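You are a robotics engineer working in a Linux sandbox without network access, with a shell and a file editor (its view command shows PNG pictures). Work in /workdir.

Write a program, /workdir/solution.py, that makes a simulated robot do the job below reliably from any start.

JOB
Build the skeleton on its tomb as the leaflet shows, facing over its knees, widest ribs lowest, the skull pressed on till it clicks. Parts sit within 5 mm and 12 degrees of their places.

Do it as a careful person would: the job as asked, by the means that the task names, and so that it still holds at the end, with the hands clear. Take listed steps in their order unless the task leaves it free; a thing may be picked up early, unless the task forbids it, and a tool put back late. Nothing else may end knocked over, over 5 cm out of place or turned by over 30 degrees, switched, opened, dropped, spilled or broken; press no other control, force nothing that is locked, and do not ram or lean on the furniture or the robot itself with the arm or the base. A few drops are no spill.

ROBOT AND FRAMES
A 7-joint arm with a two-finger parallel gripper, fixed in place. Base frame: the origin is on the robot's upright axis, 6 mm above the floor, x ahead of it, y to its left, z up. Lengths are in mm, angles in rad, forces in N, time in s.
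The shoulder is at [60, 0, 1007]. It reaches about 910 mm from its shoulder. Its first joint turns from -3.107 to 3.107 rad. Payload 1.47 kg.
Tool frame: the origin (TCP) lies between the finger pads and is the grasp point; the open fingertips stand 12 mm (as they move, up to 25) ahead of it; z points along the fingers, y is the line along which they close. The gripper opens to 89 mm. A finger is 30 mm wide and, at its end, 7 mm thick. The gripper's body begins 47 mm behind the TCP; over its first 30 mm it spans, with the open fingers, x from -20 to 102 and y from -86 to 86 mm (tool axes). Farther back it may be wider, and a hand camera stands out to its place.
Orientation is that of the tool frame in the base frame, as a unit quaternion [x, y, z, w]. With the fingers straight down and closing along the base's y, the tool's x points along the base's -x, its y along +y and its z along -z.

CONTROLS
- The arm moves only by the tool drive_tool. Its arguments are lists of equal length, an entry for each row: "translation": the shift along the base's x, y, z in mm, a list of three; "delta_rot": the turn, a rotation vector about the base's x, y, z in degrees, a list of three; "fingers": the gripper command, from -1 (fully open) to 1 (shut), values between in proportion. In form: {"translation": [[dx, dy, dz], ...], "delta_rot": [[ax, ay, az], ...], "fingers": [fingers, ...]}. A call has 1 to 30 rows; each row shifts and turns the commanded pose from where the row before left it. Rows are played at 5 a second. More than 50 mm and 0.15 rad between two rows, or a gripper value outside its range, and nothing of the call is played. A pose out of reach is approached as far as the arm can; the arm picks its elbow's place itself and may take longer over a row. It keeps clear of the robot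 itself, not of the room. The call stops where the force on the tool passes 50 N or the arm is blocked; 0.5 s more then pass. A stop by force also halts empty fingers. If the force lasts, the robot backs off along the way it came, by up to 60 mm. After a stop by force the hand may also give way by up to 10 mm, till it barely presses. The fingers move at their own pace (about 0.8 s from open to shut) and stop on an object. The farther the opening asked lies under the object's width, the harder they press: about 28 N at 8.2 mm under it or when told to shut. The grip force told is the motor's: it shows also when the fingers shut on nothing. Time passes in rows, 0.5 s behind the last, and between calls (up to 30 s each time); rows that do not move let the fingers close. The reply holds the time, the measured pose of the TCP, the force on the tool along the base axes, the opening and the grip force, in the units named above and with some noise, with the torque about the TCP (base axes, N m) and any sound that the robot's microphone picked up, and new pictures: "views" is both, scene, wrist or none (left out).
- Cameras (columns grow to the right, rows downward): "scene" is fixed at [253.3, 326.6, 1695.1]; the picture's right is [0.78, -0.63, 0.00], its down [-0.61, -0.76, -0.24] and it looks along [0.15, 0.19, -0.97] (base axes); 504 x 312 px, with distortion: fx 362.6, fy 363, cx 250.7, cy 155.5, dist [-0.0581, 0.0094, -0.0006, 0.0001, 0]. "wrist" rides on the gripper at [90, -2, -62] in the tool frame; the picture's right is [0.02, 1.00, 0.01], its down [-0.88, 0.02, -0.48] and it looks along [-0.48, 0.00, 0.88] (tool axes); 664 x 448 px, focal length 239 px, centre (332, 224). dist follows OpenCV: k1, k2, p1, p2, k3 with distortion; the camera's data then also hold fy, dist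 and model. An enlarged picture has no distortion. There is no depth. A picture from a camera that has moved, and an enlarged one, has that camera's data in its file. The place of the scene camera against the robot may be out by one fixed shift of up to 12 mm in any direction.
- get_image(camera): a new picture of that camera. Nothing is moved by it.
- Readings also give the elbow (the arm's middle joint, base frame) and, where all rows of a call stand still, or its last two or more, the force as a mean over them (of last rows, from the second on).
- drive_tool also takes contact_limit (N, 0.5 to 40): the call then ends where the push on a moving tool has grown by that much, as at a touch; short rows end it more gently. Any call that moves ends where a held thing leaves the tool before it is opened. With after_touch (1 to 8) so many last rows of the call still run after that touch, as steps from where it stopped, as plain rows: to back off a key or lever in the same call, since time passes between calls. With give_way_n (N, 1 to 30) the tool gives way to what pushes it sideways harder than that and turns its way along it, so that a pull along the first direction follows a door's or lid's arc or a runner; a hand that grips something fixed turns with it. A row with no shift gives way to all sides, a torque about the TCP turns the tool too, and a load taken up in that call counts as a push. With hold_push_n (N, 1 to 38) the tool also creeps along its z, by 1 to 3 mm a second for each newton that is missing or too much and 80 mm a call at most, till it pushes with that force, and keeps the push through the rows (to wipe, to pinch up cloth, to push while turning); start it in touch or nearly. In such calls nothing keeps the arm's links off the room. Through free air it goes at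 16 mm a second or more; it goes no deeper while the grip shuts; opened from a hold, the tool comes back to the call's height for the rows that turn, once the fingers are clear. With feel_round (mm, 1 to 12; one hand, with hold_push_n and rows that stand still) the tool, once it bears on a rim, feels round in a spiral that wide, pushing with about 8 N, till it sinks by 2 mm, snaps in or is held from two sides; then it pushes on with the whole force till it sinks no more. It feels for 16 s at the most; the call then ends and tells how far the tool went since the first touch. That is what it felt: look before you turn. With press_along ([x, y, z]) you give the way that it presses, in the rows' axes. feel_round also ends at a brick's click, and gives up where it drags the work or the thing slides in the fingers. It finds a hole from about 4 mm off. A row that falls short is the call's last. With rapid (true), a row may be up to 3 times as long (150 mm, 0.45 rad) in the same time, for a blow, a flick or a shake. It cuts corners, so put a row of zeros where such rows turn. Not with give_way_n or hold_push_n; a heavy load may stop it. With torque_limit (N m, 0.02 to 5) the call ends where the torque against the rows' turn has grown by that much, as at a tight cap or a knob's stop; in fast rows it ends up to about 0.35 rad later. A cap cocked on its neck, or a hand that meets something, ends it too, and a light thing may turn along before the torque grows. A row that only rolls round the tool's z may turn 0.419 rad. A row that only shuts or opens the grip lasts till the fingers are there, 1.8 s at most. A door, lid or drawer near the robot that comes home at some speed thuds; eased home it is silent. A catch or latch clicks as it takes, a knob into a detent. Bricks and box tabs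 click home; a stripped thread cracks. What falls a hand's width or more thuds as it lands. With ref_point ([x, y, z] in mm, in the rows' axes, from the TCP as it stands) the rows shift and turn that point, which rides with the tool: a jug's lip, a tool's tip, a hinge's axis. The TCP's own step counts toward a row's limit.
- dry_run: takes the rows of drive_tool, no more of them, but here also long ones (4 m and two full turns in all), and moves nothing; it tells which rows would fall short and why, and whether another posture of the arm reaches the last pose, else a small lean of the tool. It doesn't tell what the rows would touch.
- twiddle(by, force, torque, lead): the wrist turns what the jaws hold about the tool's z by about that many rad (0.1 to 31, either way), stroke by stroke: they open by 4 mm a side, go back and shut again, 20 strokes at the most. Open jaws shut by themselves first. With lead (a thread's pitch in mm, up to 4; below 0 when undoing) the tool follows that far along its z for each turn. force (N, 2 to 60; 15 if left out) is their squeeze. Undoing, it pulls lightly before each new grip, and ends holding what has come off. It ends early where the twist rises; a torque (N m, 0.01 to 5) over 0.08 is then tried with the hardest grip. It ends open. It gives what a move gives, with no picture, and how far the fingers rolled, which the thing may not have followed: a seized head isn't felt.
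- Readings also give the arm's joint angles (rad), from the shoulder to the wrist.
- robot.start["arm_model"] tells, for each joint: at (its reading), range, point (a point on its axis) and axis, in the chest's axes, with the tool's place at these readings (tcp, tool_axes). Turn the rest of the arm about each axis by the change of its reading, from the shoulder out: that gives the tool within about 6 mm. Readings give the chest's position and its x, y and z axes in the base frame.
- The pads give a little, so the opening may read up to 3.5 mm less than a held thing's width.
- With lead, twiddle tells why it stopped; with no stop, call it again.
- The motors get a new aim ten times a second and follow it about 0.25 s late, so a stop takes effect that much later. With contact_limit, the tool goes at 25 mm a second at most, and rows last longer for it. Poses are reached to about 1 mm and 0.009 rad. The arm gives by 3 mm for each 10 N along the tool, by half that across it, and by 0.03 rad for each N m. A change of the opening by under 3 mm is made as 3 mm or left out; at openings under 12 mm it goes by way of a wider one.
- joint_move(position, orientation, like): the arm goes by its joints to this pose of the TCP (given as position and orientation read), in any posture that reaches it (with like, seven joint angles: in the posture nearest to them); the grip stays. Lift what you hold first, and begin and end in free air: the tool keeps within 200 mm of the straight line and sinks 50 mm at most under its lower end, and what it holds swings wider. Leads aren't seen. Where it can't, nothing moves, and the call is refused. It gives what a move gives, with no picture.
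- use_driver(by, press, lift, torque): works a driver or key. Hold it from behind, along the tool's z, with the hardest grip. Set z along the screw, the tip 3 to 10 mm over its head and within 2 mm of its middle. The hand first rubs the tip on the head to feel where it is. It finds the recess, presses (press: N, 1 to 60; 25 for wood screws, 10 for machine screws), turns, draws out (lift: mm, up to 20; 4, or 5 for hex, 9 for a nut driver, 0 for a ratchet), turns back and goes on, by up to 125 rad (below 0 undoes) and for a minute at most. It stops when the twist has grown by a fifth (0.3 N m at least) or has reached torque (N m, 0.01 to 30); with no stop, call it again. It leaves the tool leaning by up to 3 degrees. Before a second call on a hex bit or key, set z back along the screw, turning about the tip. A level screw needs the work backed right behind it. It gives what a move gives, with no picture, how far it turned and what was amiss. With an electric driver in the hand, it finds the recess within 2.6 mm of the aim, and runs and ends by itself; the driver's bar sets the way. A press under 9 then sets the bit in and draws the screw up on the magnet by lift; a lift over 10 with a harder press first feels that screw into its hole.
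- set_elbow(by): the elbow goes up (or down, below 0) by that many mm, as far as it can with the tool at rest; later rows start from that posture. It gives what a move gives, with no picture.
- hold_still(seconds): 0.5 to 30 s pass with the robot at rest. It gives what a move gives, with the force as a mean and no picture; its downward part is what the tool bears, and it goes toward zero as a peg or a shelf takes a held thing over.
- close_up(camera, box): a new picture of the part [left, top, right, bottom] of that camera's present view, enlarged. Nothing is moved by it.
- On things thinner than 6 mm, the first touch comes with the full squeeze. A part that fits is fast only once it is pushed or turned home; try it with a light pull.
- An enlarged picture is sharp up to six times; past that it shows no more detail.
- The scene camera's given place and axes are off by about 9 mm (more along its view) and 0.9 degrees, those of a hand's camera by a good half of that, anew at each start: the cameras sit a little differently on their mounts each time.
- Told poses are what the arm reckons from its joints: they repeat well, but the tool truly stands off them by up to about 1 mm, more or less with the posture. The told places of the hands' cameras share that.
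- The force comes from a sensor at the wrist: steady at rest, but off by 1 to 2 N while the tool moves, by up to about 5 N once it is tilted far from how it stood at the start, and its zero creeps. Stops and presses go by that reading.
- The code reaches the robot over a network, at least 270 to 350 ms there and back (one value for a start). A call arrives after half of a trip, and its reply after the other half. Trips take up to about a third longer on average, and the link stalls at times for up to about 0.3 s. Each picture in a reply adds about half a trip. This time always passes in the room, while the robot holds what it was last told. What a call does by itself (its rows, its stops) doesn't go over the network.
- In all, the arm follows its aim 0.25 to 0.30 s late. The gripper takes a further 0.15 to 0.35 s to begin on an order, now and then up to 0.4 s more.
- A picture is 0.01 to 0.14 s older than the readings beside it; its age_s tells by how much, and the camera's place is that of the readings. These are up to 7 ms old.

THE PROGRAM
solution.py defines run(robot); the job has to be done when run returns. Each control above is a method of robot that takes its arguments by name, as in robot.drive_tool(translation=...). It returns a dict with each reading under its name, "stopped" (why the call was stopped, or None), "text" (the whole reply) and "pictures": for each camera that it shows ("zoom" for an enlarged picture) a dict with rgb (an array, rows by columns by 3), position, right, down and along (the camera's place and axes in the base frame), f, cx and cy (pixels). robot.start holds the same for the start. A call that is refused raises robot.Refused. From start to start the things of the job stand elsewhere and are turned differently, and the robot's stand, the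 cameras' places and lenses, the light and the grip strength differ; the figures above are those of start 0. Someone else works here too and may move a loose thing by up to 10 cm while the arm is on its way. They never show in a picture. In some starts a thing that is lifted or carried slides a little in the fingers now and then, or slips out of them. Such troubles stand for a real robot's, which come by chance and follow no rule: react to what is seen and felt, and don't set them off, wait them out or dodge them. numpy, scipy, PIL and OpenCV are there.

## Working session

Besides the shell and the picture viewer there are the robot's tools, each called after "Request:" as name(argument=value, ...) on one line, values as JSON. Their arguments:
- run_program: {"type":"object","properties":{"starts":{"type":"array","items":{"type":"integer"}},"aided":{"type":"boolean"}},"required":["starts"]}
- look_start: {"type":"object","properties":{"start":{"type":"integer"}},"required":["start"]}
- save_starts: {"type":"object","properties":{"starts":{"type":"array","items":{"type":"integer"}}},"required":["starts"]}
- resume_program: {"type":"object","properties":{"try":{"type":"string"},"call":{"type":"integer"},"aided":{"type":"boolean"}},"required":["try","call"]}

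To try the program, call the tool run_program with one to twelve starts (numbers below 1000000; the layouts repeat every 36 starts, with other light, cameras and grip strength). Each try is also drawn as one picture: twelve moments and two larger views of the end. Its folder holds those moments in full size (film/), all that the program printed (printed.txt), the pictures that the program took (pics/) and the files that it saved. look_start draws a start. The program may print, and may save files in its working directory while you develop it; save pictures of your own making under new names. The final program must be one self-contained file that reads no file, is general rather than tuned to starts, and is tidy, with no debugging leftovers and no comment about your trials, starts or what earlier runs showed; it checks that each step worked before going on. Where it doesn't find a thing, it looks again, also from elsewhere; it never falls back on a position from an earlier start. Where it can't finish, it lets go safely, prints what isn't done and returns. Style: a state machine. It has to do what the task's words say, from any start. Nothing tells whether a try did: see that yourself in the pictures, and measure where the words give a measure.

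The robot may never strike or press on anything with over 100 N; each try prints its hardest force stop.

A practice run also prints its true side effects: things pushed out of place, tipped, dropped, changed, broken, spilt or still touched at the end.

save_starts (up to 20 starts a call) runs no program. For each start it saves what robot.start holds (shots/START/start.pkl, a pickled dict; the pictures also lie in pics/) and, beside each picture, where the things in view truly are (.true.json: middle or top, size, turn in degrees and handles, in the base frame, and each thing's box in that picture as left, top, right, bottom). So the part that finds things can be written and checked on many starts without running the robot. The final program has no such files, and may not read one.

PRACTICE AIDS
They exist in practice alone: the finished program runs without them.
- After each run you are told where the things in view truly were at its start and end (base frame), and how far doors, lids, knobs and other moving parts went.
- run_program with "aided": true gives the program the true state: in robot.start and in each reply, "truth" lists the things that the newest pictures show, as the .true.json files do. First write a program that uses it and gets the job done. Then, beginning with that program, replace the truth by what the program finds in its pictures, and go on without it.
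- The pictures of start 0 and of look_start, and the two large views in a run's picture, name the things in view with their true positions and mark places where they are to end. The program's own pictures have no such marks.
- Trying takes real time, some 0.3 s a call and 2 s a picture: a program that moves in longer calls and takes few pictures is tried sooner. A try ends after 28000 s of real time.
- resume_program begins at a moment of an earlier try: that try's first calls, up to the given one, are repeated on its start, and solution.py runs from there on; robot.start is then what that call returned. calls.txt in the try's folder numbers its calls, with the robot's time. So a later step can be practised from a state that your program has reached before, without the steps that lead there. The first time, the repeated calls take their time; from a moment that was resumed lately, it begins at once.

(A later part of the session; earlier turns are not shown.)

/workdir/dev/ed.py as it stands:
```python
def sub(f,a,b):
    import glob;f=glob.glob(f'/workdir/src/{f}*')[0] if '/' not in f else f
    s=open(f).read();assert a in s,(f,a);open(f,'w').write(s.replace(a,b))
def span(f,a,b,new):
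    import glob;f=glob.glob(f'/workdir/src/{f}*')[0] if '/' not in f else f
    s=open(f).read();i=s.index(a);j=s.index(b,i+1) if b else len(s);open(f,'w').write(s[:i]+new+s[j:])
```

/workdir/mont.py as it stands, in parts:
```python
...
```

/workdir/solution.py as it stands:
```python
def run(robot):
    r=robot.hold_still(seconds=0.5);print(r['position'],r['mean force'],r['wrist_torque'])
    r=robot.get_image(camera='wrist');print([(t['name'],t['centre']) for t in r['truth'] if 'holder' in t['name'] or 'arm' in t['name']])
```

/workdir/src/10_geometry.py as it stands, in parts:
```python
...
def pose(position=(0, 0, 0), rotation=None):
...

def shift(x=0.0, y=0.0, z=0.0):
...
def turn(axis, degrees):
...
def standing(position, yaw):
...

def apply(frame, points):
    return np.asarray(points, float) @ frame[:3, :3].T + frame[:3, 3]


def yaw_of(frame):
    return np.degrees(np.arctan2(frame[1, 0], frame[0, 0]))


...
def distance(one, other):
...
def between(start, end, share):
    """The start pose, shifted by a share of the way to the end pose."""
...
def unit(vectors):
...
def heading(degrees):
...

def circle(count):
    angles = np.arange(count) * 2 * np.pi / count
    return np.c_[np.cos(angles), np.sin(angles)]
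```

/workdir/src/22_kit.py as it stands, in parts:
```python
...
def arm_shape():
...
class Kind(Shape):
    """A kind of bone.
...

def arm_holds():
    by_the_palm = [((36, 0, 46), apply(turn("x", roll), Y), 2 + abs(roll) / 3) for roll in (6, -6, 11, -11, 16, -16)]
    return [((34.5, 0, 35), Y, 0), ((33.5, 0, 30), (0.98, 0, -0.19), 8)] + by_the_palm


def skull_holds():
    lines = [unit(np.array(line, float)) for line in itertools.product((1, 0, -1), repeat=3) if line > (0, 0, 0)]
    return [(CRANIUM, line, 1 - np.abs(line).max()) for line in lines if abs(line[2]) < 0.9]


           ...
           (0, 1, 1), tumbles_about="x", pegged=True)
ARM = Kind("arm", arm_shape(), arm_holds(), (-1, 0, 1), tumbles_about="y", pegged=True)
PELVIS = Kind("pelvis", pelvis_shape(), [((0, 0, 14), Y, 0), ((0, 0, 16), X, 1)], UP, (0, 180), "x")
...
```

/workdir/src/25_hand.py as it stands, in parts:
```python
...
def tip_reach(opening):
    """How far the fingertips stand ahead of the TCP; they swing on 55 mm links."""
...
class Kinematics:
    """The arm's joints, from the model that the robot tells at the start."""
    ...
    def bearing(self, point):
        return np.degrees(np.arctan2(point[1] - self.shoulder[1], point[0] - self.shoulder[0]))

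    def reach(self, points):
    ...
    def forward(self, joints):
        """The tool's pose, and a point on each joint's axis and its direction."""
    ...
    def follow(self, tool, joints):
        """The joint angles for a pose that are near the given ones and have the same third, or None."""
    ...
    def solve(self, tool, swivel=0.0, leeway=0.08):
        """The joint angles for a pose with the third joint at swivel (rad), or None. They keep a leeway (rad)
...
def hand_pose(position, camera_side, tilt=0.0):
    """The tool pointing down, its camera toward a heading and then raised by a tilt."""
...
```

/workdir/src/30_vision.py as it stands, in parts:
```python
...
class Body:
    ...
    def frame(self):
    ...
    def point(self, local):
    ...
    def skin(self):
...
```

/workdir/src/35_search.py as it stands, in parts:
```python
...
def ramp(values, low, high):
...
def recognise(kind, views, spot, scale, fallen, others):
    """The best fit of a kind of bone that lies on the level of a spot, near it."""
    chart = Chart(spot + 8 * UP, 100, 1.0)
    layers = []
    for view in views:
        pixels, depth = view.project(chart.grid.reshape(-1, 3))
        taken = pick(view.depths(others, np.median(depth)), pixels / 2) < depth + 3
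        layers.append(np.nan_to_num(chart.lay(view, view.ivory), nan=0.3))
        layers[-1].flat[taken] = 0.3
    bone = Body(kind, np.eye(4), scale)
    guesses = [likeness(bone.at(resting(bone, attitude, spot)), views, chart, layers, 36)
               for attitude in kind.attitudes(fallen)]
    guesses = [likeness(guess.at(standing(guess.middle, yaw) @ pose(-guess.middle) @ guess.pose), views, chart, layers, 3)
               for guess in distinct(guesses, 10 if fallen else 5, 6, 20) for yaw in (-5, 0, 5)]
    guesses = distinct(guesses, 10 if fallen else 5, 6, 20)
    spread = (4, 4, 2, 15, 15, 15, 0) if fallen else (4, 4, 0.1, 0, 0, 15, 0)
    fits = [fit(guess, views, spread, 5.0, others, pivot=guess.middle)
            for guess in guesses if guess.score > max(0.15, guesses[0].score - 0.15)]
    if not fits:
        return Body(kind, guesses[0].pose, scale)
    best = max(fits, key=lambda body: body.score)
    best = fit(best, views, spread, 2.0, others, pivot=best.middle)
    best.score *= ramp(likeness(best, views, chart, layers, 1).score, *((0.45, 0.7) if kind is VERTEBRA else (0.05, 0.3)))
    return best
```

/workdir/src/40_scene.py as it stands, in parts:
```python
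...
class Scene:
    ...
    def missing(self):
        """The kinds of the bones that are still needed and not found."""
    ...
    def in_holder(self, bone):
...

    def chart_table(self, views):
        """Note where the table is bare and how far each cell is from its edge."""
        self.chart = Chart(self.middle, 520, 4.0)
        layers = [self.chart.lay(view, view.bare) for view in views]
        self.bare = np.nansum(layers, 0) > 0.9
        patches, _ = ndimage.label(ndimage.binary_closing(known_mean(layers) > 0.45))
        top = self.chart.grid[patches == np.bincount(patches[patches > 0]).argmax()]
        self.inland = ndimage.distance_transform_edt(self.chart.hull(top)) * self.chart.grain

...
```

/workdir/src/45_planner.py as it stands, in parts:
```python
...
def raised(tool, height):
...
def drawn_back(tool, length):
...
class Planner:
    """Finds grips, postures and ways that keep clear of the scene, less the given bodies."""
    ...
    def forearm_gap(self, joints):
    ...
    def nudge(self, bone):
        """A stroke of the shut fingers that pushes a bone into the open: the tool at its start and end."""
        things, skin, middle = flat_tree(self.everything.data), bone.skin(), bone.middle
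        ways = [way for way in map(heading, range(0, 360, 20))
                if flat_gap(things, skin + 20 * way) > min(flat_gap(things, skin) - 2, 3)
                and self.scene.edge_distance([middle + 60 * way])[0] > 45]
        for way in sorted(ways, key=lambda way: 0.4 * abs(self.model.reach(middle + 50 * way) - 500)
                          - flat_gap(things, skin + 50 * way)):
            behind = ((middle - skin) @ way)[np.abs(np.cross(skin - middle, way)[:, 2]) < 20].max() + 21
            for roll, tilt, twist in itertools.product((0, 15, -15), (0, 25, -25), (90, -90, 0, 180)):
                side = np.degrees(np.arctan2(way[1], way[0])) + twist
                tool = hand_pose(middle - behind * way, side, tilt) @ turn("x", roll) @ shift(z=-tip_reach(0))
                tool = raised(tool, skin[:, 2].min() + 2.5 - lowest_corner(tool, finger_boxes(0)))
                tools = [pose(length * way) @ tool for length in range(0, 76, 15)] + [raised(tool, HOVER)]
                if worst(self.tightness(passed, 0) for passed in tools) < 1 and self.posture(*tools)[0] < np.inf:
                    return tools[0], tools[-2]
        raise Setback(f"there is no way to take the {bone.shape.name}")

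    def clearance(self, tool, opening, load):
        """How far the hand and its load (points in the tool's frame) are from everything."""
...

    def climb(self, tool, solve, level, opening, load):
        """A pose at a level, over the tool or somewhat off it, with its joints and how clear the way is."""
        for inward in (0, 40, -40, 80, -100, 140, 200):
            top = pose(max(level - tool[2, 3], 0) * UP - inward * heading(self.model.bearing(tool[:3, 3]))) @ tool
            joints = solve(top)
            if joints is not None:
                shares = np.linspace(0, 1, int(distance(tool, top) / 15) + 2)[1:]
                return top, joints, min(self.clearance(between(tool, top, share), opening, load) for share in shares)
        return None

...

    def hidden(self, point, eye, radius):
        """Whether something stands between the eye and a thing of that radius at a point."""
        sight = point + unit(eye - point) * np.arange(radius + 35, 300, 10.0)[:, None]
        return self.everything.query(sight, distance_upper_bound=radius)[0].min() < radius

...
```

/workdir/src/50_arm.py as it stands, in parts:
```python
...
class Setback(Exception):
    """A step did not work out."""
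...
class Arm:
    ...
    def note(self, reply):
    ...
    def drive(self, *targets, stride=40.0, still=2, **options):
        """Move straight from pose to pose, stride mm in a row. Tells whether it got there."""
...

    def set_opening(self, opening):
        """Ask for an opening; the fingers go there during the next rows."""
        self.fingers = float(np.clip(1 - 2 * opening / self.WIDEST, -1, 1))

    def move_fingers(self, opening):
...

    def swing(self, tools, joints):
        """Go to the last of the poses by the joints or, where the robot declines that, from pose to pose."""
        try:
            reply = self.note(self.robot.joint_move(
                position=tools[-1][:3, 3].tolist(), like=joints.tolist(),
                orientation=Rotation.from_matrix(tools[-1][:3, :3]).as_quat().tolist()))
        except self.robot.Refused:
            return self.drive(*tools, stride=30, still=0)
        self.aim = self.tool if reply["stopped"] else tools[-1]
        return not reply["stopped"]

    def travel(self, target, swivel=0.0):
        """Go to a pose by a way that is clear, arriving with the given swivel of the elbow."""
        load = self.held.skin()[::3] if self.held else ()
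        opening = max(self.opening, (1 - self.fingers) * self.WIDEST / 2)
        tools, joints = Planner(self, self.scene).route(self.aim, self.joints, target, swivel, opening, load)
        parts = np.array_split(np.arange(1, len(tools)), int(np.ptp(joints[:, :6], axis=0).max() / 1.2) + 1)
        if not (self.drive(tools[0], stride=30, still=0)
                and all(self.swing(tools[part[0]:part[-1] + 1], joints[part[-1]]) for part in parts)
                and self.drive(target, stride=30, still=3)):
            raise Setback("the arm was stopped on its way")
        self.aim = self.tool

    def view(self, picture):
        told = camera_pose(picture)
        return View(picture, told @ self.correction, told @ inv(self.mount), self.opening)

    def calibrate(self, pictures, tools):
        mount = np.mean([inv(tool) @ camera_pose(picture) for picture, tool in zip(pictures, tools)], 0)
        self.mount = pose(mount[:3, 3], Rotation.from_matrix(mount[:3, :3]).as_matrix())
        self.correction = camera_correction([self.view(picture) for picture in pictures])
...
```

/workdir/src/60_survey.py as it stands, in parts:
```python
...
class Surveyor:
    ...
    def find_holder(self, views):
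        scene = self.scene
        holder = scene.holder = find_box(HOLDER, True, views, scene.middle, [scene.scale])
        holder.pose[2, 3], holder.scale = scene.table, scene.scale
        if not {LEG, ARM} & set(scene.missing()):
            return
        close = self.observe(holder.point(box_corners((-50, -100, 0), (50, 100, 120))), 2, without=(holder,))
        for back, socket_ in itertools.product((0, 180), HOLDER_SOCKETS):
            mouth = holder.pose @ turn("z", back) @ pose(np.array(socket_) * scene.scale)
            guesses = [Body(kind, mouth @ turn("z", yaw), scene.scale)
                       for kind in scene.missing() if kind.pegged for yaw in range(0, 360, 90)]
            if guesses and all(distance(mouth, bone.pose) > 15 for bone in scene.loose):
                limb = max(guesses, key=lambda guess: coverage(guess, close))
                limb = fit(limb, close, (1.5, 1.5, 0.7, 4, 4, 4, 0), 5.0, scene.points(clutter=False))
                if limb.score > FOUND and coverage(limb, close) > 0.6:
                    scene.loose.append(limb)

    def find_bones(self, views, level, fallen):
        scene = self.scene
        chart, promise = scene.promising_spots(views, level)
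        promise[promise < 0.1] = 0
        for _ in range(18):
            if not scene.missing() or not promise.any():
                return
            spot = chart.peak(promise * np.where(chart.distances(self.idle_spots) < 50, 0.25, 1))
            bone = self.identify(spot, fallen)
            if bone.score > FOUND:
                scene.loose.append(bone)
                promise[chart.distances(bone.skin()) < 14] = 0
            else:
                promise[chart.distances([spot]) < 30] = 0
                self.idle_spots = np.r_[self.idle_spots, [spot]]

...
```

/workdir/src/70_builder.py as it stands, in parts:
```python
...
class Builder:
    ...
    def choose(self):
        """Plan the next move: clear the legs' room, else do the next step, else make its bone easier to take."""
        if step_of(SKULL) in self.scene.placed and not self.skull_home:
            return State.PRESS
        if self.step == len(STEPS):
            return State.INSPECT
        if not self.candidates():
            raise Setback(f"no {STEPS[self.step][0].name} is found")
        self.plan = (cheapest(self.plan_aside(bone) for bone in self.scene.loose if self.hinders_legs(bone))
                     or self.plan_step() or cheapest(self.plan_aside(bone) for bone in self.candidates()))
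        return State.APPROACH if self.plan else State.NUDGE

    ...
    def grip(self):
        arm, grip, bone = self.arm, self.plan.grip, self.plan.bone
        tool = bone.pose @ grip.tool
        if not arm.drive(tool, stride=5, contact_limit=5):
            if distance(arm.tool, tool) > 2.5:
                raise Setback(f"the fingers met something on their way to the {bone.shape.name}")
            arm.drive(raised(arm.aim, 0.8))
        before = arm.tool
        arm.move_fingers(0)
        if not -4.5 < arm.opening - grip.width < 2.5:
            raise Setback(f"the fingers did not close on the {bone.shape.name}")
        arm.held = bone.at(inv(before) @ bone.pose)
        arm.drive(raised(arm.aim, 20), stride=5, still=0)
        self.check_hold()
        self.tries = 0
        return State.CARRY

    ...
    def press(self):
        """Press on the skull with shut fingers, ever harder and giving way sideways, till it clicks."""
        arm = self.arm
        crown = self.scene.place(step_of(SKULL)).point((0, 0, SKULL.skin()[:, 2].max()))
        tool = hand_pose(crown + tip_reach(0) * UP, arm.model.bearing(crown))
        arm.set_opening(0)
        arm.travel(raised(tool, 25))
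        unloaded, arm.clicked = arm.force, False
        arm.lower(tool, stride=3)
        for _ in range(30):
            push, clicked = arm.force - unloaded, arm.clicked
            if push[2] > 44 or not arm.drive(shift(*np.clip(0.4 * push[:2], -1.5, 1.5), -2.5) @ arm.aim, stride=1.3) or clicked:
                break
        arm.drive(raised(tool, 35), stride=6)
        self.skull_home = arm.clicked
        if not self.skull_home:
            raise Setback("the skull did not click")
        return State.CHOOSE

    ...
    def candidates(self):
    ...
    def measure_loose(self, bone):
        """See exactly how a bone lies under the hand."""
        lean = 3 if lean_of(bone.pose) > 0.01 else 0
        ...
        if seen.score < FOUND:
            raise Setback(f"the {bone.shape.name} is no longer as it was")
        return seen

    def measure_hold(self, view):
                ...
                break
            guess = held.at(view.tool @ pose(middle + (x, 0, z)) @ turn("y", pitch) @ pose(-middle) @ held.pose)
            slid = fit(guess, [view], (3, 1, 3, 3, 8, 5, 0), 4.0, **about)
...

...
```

Request:
resume_program(try="024_start4", call=405, aided=true)

```text
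start 4: the program ran to its end; ended at 816 s after 2 calls; force stops 0; side effects: bones arm is still touched; bones holder does not stay where it was left; picture: runs/025_start4/film.png
truly, at the start (base frame, mm): stone tomb middle [538.0, 410.0, 825.0], turned -133.0 degrees; pelvis middle [430.0, 385.0, 742.0], turned 145.0 degrees; vertebra middle [668.0, 336.0, 737.0], turned -43.0 degrees; vertebra middle [440.0, 516.0, 737.0], turned -163.0 degrees; wide rib ring middle [384.0, 321.0, 739.0], turned 132.0 degrees; middle rib ring middle [439.0, 216.0, 739.0], turned -120.0 degrees; narrow rib ring middle [274.0, 495.0, 739.0], turned 106.0 degrees; shoulder bone middle [474.0, 295.0, 739.0], turned -49.0 degrees; skeleton leg middle [336.0, 574.0, 778.0], turned -52.0 degrees; skeleton arm middle [413.0, 607.0, 832.0], turned -52.0 degrees; skeleton leg middle [367.0, 534.0, 778.0], turned -52.0 degrees; skeleton arm middle [449.0, 636.0, 832.0], turned -52.0 degrees; skull middle [221.0, 596.0, 756.0], turned 143.0 degrees; limb holder middle [415.0, 604.0, 768.0], turned -52.0 degrees
truly, at the end (base frame, mm): stone tomb middle [538.0, 410.0, 825.0], turned -133.0 degrees; pelvis middle [550.0, 400.0, 816.0], turned -133.0 degrees; wide rib ring middle [538.0, 410.0, 856.0], turned -133.0 degrees; middle rib ring middle [540.0, 409.0, 871.0], turned -133.0 degrees; narrow rib ring middle [540.0, 408.0, 885.0], turned -133.0 degrees; shoulder bone middle [549.0, 400.0, 900.0], turned -134.0 degrees; skeleton leg middle [518.0, 460.0, 779.0], turned -133.0 degrees; skeleton arm middle [394.0, 573.0, 992.0], turned -52.0 degrees; skeleton leg middle [488.0, 428.0, 779.0], turned -133.0 degrees; skeleton arm middle [434.0, 600.0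, 989.0], turned -52.0 degrees; skull middle [547.0, 402.0, 932.0], turned -134.0 degrees; limb holder middle [397.0, 575.0, 924.0], turned -52.0 degrees; skeleton leaflet middle [705.0, 638.0, 872.0], turned -41.0 degrees; lantern roof middle [417.0, 839.0, 763.0], turned -50.0 degrees
[397.4, 563.7, 1019.6] [1.09, 1.2, -6.04] [-0.26, 0.15, -0.08]
[('skeleton arm', [394.0, 573.0, 992.0]), ('skeleton arm', [434.0, 600.0, 989.0]), ('limb holder', [397.0, 575.0, 924.0])]
```

```bash
cd /workdir/dev && cat > e.py <<'EOF'
from ed import *
span('22','def arm_holds','def skull_holds','')
sub('22','''ARM = Kind("arm", arm_shape(), arm_holds(), (-1, 0, 1), tumbles_about="y", pegged=True)''','''ARM = Kind("arm", arm_shape(), [((34.5, 0, 35), Y, 0), ((33.5, 0, 30), (0.98, 0, -0.19), 6)],
           (-1, 0, 1), tumbles_about="y", pegged=True)''')
sub('10','''def circle(count)''','''def bearing_of(vector):
    return np.degrees(np.arctan2(vector[1], vector[0]))


def circle(count)''')
sub('10','''def apply(frame''','''def turn_about(point, rotation_vector):
    return pose(point, Rotation.from_rotvec(rotation_vector, degrees=True).as_matrix()) @ pose(-np.asarray(point))


def apply(frame''')
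sub('10','return np.degrees(np.arctan2(frame[1, 0], frame[0, 0]))','return bearing_of(frame[:, 0])')
sub('25','return np.degrees(np.arctan2(point[1] - self.shoulder[1], point[0] - self.shoulder[0]))','return bearing_of(point - self.shoulder)')
sub('35','standing(guess.middle, yaw) @ pose(-guess.middle) @ guess.pose','turn_about(guess.middle, yaw * UP) @ guess.pose')
sub('45','''                side = np.degrees(np.arctan2(way[1], way[0])) + twist
                tool = hand_pose(middle - behind * way, side, tilt) @ turn("x", roll) @ shift(z=-tip_reach(0))
''','''                tip = hand_pose(middle - behind * way, bearing_of(way) + twist, tilt) @ turn("x", roll)
                tool = drawn_back(tip, tip_reach(0))
''')
sub('70','view.tool @ pose(middle + (x, 0, z)) @ turn("y", pitch) @ pose(-middle) @ held.pose','view.tool @ shift(x, 0, z) @ turn_about(middle, pitch * Y) @ held.pose')
sub('40','''    def chart_table(''','''    def as_gripped(self, bone):
        """A bone as it is to be gripped: a limb in the holder halfway between the sides to which it can lean."""
        if not self.in_holder(bone):
            return bone
        across = bone.pose[:3, "xy".index(bone.shape.tumbles_about)]
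        level = np.degrees(np.cross(across, unit(across * (1, 1, 0))))
        return bone.at(turn_about(bone.point((0, 0, -PEG_LENGTH / 2)), level) @ bone.pose)

    def chart_table(''')
sub('60','scene.loose.append(limb)','scene.loose.append(scene.as_gripped(limb))')
sub('70','''is no longer as it was")
        return seen
''','''is no longer as it was")
        return self.scene.as_gripped(seen)
''')
sub('70','''        before = arm.tool
        arm.move_fingers(0)
''','''        before, unloaded = arm.tool, arm.force
        arm.move_fingers(0)
''')
sub('70','''        arm.held = bone.at(inv(before) @ bone.pose)
        arm.drive(raised(arm.aim, 20), stride=5, still=0)
''','''        if not self.scene.in_holder(bone):
            arm.drive(raised(arm.aim, 20), stride=5, still=0)
        elif not arm.draw_out(unloaded):
            raise Setback(f"the {bone.shape.name} sticks in the holder")
        arm.held = bone.at(inv(before) @ bone.pose)
''')
sub('50','''    def set_opening(''','''    def ease(self, height, unloaded):
        """Go up or down a little, giving way to what pushes the tool sideways."""
        sideways = np.clip(0.4 * (self.force - unloaded)[:2], -1.5, 1.5)
        return self.drive(shift(*sideways, height) @ self.aim, stride=max(1.3, abs(height) / 2))

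    def draw_out(self, unloaded):
        """Lift a peg out of its socket without taking the socket along, or else go back down."""
        start = self.aim
        for attempt in range(16):
            sticks = (unloaded - self.force)[2] > 2.5
            if self.tool[2, 3] > start[2, 3] + 17 and not sticks:
                return True
            self.ease(-2.5 if sticks else 3 if attempt < 2 else 5, unloaded)
        self.drive(start, stride=2)
        return False

    def set_opening(''')
sub('70','''            push, clicked = arm.force - unloaded, arm.clicked
            if push[2] > 44 or not arm.drive(shift(*np.clip(0.4 * push[:2], -1.5, 1.5), -2.5) @ arm.aim, stride=1.3) or clicked:
                break
''','''            clicked = arm.clicked
            if (arm.force - unloaded)[2] > 44 or not arm.ease(-2.5, unloaded) or clicked:
                break
''')
span('45','    def climb(','    def hidden(','''    def ramp(self, tool, other, solve, level, opening, load):
        """A way from a pose to a level: up and perhaps somewhat off it or, with a load, toward the other
        pose and then down. Gives its poses, the joints at the last of them and how clear it is."""
        rise, outward = level - tool[2, 3], heading(self.model.bearing(tool[:3, 3]))
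        ways = [[tool, pose(max(rise, 0) * UP + length * outward) @ tool] for length in (0, -40, 40, -80, 100, -140, -200)]
        if len(load) and rise < -30:
            sides = [pose(length * heading(bearing_of((other - tool)[:3, 3]) + off)) @ tool
                     for length in (60, 100, 140) for off in (0, 35, -35)]
            ways = [[tool, side, raised(side, rise)] for side in sides
                    if min(self.clearance(raised(side, share * rise), opening, load) for share in (1, 0.7, 0.4)) > 15]
        for way in ways:
            joints = [solve(corner) for corner in way[1:]]
            if all(angles is not None for angles in joints):
                passed = [between(one, next_one, share) for one, next_one in zip(way, way[1:])
                          for share in np.linspace(0, 1, int(distance(one, next_one) / 15) + 2)[1:]]
                return way, joints[-1], min(self.clearance(place, opening, load) for place in passed)
        return None

    def across(self, start, end, steps, straight):
        """The poses at the steps of the joints, with the TCP on a straight line if that is asked for and in reach."""
        tools = [start] + [self.model.forward(step)[0] for step in steps[1:-1]] + [end]
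        line = [pose(point, tool[:3, :3]) for point, tool in zip(np.linspace(start, end, len(steps))[:, :3, 3], tools)]
        return line if straight and all(self.model.follow(*pair) is not None for pair in zip(line, steps)) else tools

    def route(self, start, joints, end, swivel, opening, load):
        """The lowest clear way from pose to pose, so that a bone has not far to fall. Gives the poses
        up to the level, those across with their joints, and those from the level on."""
        best, floor = None, min(start[2, 3], end[2, 3])
        lowest = floor if len(load) else max(floor, self.scene.table + 150)
        for level in np.arange(lowest, max(lowest, self.scene.table + 420) + 1, 25):
            up = self.ramp(start, end, lambda tool: self.model.follow(tool, joints), level, opening, load)
            down = self.ramp(end, start, lambda tool: self.model.solve(tool, swivel), level, opening, load)
            if up and down:
                count = int((np.abs(down[1] - up[1]) * (30, 30, 15, 20, 12, 15, 8)).max()) + 2
                steps = np.linspace(up[1], down[1], count)
                tools = self.across(up[0][-1], down[0][-1], steps, len(load) > 0)
                gap = min(up[2] + 14, down[2] + 14, *(self.forearm_gap(step) + 5 for step in steps),
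                          *(self.clearance(tool, opening, load) for tool in tools))
                if best is None or gap > best[0]:
                    best = gap, up[0], tools, steps, down[0][::-1]
                if gap > 15:
                    break
        if best is None:
            raise Setback("the arm has no way there")
        return best[1:]

''')
span('50','    def swing(','    def view(','''    def swing(self, tools, joints):
        """Go through the poses and arrive in the posture of the joints; with a bone in the fingers, slowly."""
        if self.held:
            if not self.drive(*tools, stride=20, still=0):
                return False
            if abs(self.joints[2] - joints[2]) < 0.2:
                return True
            tools = tools[-1:]
        try:
            reply = self.note(self.robot.joint_move(
                position=tools[-1][:3, 3].tolist(), like=joints.tolist(),
                orientation=Rotation.from_matrix(tools[-1][:3, :3]).as_quat().tolist()))
        except self.robot.Refused:
            return self.drive(*tools, still=0)
        self.aim = self.tool if reply["stopped"] else tools[-1]
        return not reply["stopped"]

    def travel(self, target, swivel=0.0):
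        """Go to a pose by a way that is clear, arriving with the given swivel of the elbow."""
        load, stride, sweep = (self.held.skin()[::3], 20, 0.4) if self.held else ((), 35, 1.2)
        opening = max(self.opening, (1 - self.fingers) * self.WIDEST / 2)
        up, tools, joints, down = Planner(self, self.scene).route(self.aim, self.joints, target, swivel, opening, load)
        parts = np.array_split(np.arange(1, len(tools)), int(np.ptp(joints[:, :6], axis=0).max() / sweep) + 1)
        if not (self.drive(*up[1:], stride=stride, still=0)
                and all(self.swing(tools[part[0]:part[-1] + 1], joints[part[-1]]) for part in parts)
                and self.drive(*down[1:], stride=stride, still=3)):
            raise Setback("the arm was stopped on its way")
        self.aim = self.tool

''')
sub('60','''        promise[promise < 0.1] = 0
        for _ in range(18):''','''        promise[(promise < 0.1) | (self.arm.model.reach(chart.grid) > 820)] = 0
        for _ in range(2 * len(scene.missing()) + 3):''')
sub('70','''        if not self.candidates():
''','''        if not self.candidates():
            self.setbacks[self.step] += 1.5
''')
EOF
python3 e.py; cat > t.py <<'EOF'
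from lib import *
M=Kinematics(pickle.load(open('/workdir/shots/8/start.pkl','rb')))
for r in (350,500,680):
  for tw,ti in((0,0),(90,40),(150,40)):
    t=hand_pose(M.shoulder+r*heading(50)-230*UP,50+tw,ti);o=[]
    for a,b in((0,.5),(.5,1.),(1,1.5),(-.6,0),(-1.3,-.7)):
        p,q=M.solve(t,a),M.solve(t,b)
        o.append('-' if p is None or q is None else str((M.forward((p+q)/2)[0]-t)[:3,3].round()))
    print(r,tw,ti,*o)
EOF
python3 t.py; python3 p1.py 4 & python3 p1.py 20 23; wait
```

```text
350 0 0 [-0. -0. -0.] [-0. -0. -0.] [-43. -16. -29.] [-0. -0. -0.] -
350 90 40 [-2. -2. -3.] [-4. -4. -7.] - [-3. -1. -4.] [-12. -11. -17.]
350 150 40 [-3. -3. -5.] [-8. -6. -9.] [-28.  -4.  -6.] - -
500 0 0 [-3. -3. -7.] [-11.  -4. -14.] [-31.  -1. -20.] [ -3.  -6. -10.] -
500 90 40 [-4. -4. -9.] [-12.  -8. -18.] [-46.   6.  -6.] [ -5.  -6. -11.] [ -2. -16. -21.]
500 150 40 [-5. -4. -7.] [-9. -2. -8.] [-12.   3.  -3.] - -
680 0 0 [ -6.  -3. -11.] [-11.   1. -10.] [-12.   5.  -5.] [ -2. -10. -15.] [  7. -16. -11.]
680 90 40 [ -5.  -4. -10.] [-10.   0.  -9.] [-12.   5.  -2.] [ -1.  -8. -12.] [ 6. -9. -9.]
680 150 40 - - - - -
20 r592 5/5 5/5 35/7s 35/4 25/5 5/6 5/6 0/7 0/6 0/14 0/14/9 56/5/13 39s
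23 r472 5/5 5/5 40/10 35/4 30/5 5/6 0/7 0/7 0/6 15/14s 5/11 0/14 19s
4 r632 5/7 5/6 35/9s 40/5 10/5/8D 20/5 5/7 5/7 0/7 0/14 20/11/4 5/14s 61s
```

```bash
cd /workdir && ls src dev runs | head -100 && wc -l src/* && cat mk.sh && cat src/50_arm.py
```

```text
dev:
base0.py
c1.py
cal0.py
d1.py
d2.py
d3.py
dbg.py
e.py
e1.py
e2.py
e3.py
e4.py
e5.py
e6.py
e7.py
e8.py
e9.py
ed.py
kin.py
lib.py
m1.py
m2.py
m3.py
m4.py
m5.py
mfit.py
p1.py
pa.sh
t.py
t_kin.py
top.py
x1.py
x2.py

runs:
002_start1
004_start2
005_start4
006_start4
007_start4
008_start5
009_start5
010_start0
010_start1
010_start2
011_start0
012_start5
014_start12
014_start15
014_start18
014_start23
014_start3
014_start8
015_start0
016_start0
017_start0
018_start0
019_start0
019_start3
019_start5
019_start8
020_start3
021_start8
022_start3
023_start8
024_start1
024_start2
024_start3
024_start4
024_start6
024_start7
025_start4

src:
10_geometry.py
20_shapes.py
22_kit.py
25_hand.py
30_vision.py
35_search.py
40_scene.py
45_planner.py
50_arm.py
60_survey.py
70_builder.py
   115 src/10_geometry.py
   122 src/20_shapes.py
   151 src/22_kit.py
   112 src/25_hand.py
   235 src/30_vision.py
   229 src/35_search.py
   116 src/40_scene.py
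   326 src/45_planner.py
   146 src/50_arm.py
   128 src/60_survey.py
   409 src/70_builder.py
  2089 total
#!/bin/bash
# mk.sh [extra files]: build solution.py from src (+ dev extras)
cd /workdir; cat src/*.py "$@" > solution.py; python3 -m py_compile solution.py
# ---------------------------------------------------------------- the robot's controls

class Setback(Exception):
    """A step did not work out."""


def camera_pose(picture):
    axes = np.array([picture["right"], picture["down"], picture["along"]], float).T
    return pose(picture["position"], Rotation.from_matrix(axes).as_matrix())


class Arm:
    """Moves the tool through the scene and takes pictures with the hand camera."""

    WIDEST = 88.9

    def __init__(self, robot, scene):
        self.robot, self.scene = robot, scene
        self.model = Kinematics(robot.start)
        self.fingers = -1.0
        self.held = None  # the bone in the fingers, in the tool's frame
        self.clicked = False
        self.note(robot.start)
        self.aim = self.tool
        self.lens = robot.start["pictures"]["wrist"]
        self.mount = inv(self.tool) @ camera_pose(self.lens)
        self.correction = np.eye(4)

    def note(self, reply):
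        self.tool = pose(reply["position"], Rotation.from_quat(reply["orientation"]).as_matrix())
        self.joints = np.array(reply["joint angles"], float)
        self.opening = float(reply["opening"])
        self.force = np.array(reply.get("mean force", reply["force"]), float)
        self.clicked |= any(sound in str(reply.get("heard")) for sound in ("click", "snap"))
        return reply

    def drive(self, *targets, stride=40.0, still=2, **options):
        """Move straight from pose to pose, stride mm in a row. Tells whether it got there."""
        rows, start = [], self.aim
        for target in targets:
            way, twist = target[:3, 3] - self.aim[:3, 3], rotation_between(self.aim, target)
            count = int(np.ceil(max(norm(way) / stride, norm(twist) / 8.0, 1e-3)))
            rows += [np.r_[way, twist] / count] * count
            self.aim = target
        rows = np.array(rows + [np.zeros(6)] * still)
        for batch in np.array_split(rows, -(-len(rows) // 30)):
            reply = self.note(self.robot.drive_tool(
                translation=batch[:, :3].tolist(), delta_rot=batch[:, 3:].tolist(),
                fingers=[self.fingers] * len(batch), **options))
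            if reply["stopped"] or any("out of reach" in key for key in reply):
                if "row's line" in (reply["stopped"] or "") and len(targets) == 1:
                    along = unit(self.aim[:3, 3] - start[:3, 3])
                    self.aim = pose(along * (along @ (self.tool - self.aim)[:3, 3])) @ self.aim
                else:
                    self.aim = self.tool
                return False
        return True

    def settle(self, target):
        """Go to a pose in free air; the moves that follow make up for how far the tool stands off it."""
        self.drive(target, stride=8)
        self.aim = self.tool

    def lower(self, target, stride):
        """Go down gently, on past passing touches. Tells how far the tool stays above the target."""
        for _ in range(5):
            height = self.tool[2, 3]
            if self.drive(target, stride=stride, contact_limit=7) or self.tool[2, 3] > height - 0.7:
                break
        return self.tool[2, 3] - target[2, 3]

    def ease(self, height, unloaded):
        """Go up or down a little, giving way to what pushes the tool sideways."""
        sideways = np.clip(0.4 * (self.force - unloaded)[:2], -1.5, 1.5)
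        return self.drive(shift(*sideways, height) @ self.aim, stride=max(1.3, abs(height) / 2))

    def draw_out(self, unloaded):
        """Lift a peg out of its socket without taking the socket along, or else go back down."""
        start = self.aim
        for attempt in range(16):
            sticks = (unloaded - self.force)[2] > 2.5
            if self.tool[2, 3] > start[2, 3] + 17 and not sticks:
                return True
            self.ease(-2.5 if sticks else 3 if attempt < 2 else 5, unloaded)
        self.drive(start, stride=2)
        return False

    def set_opening(self, opening):
        """Ask for an opening; the fingers go there during the next rows."""
        self.fingers = float(np.clip(1 - 2 * opening / self.WIDEST, -1, 1))

    def move_fingers(self, opening):
        self.set_opening(opening)
        self.drive(still=6)

    def swing(self, tools, joints):
        """Go through the poses and arrive in the posture of the joints; with a bone in the fingers, slowly."""
        if self.held:
            if not self.drive(*tools, stride=20, still=0):
                return False
            if abs(self.joints[2] - joints[2]) < 0.2:
                return True
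            tools = tools[-1:]
        try:
            reply = self.note(self.robot.joint_move(
                position=tools[-1][:3, 3].tolist(), like=joints.tolist(),
                orientation=Rotation.from_matrix(tools[-1][:3, :3]).as_quat().tolist()))
        except self.robot.Refused:
            return self.drive(*tools, still=0)
        self.aim = self.tool if reply["stopped"] else tools[-1]
        return not reply["stopped"]

    def travel(self, target, swivel=0.0):
        """Go to a pose by a way that is clear, arriving with the given swivel of the elbow."""
        load, stride, sweep = (self.held.skin()[::3], 20, 0.4) if self.held else ((), 35, 1.2)
        opening = max(self.opening, (1 - self.fingers) * self.WIDEST / 2)
        up, tools, joints, down = Planner(self, self.scene).route(self.aim, self.joints, target, swivel, opening, load)
        parts = np.array_split(np.arange(1, len(tools)), int(np.ptp(joints[:, :6], axis=0).max() / sweep) + 1)
        if not (self.drive(*up[1:], stride=stride, still=0)
                and all(self.swing(tools[part[0]:part[-1] + 1], joints[part[-1]]) for part in parts)
                and self.drive(*down[1:], stride=stride, still=3)):
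            raise Setback("the arm was stopped on its way")
        self.aim = self.tool

    def view(self, picture):
        told = camera_pose(picture)
        return View(picture, told @ self.correction, told @ inv(self.mount), self.opening)

    def calibrate(self, pictures, tools):
        mount = np.mean([inv(tool) @ camera_pose(picture) for picture, tool in zip(pictures, tools)], 0)
        self.mount = pose(mount[:3, 3], Rotation.from_matrix(mount[:3, :3]).as_matrix())
        self.correction = camera_correction([self.view(picture) for picture in pictures])

    def look(self, points, margin=10.0):
        """An enlarged picture of the part of the view that holds the points, and a margin in mm."""
        local = apply(inv(self.tool @ self.mount @ self.correction), points)
        depth = np.maximum(local[:, 2:], 20.0)
        size = np.array(self.lens["rgb"].shape[1::-1], float)
        low = np.maximum(self.lens["f"] * ((local[:, :2] - margin) / depth).min(0) + size / 2, 0)
        high = np.minimum(self.lens["f"] * ((local[:, :2] + margin) / depth).max(0) + size / 2, size)
        half = size / 2 * np.clip(((high - low) / size).max(), 1 / 6, 1)
        middle = np.clip((low + high) / 2, half, size - half)
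        reply = self.robot.close_up(camera="wrist", box=np.r_[middle - half, middle + half].tolist())
        return self.view(reply["pictures"]["zoom"])
```

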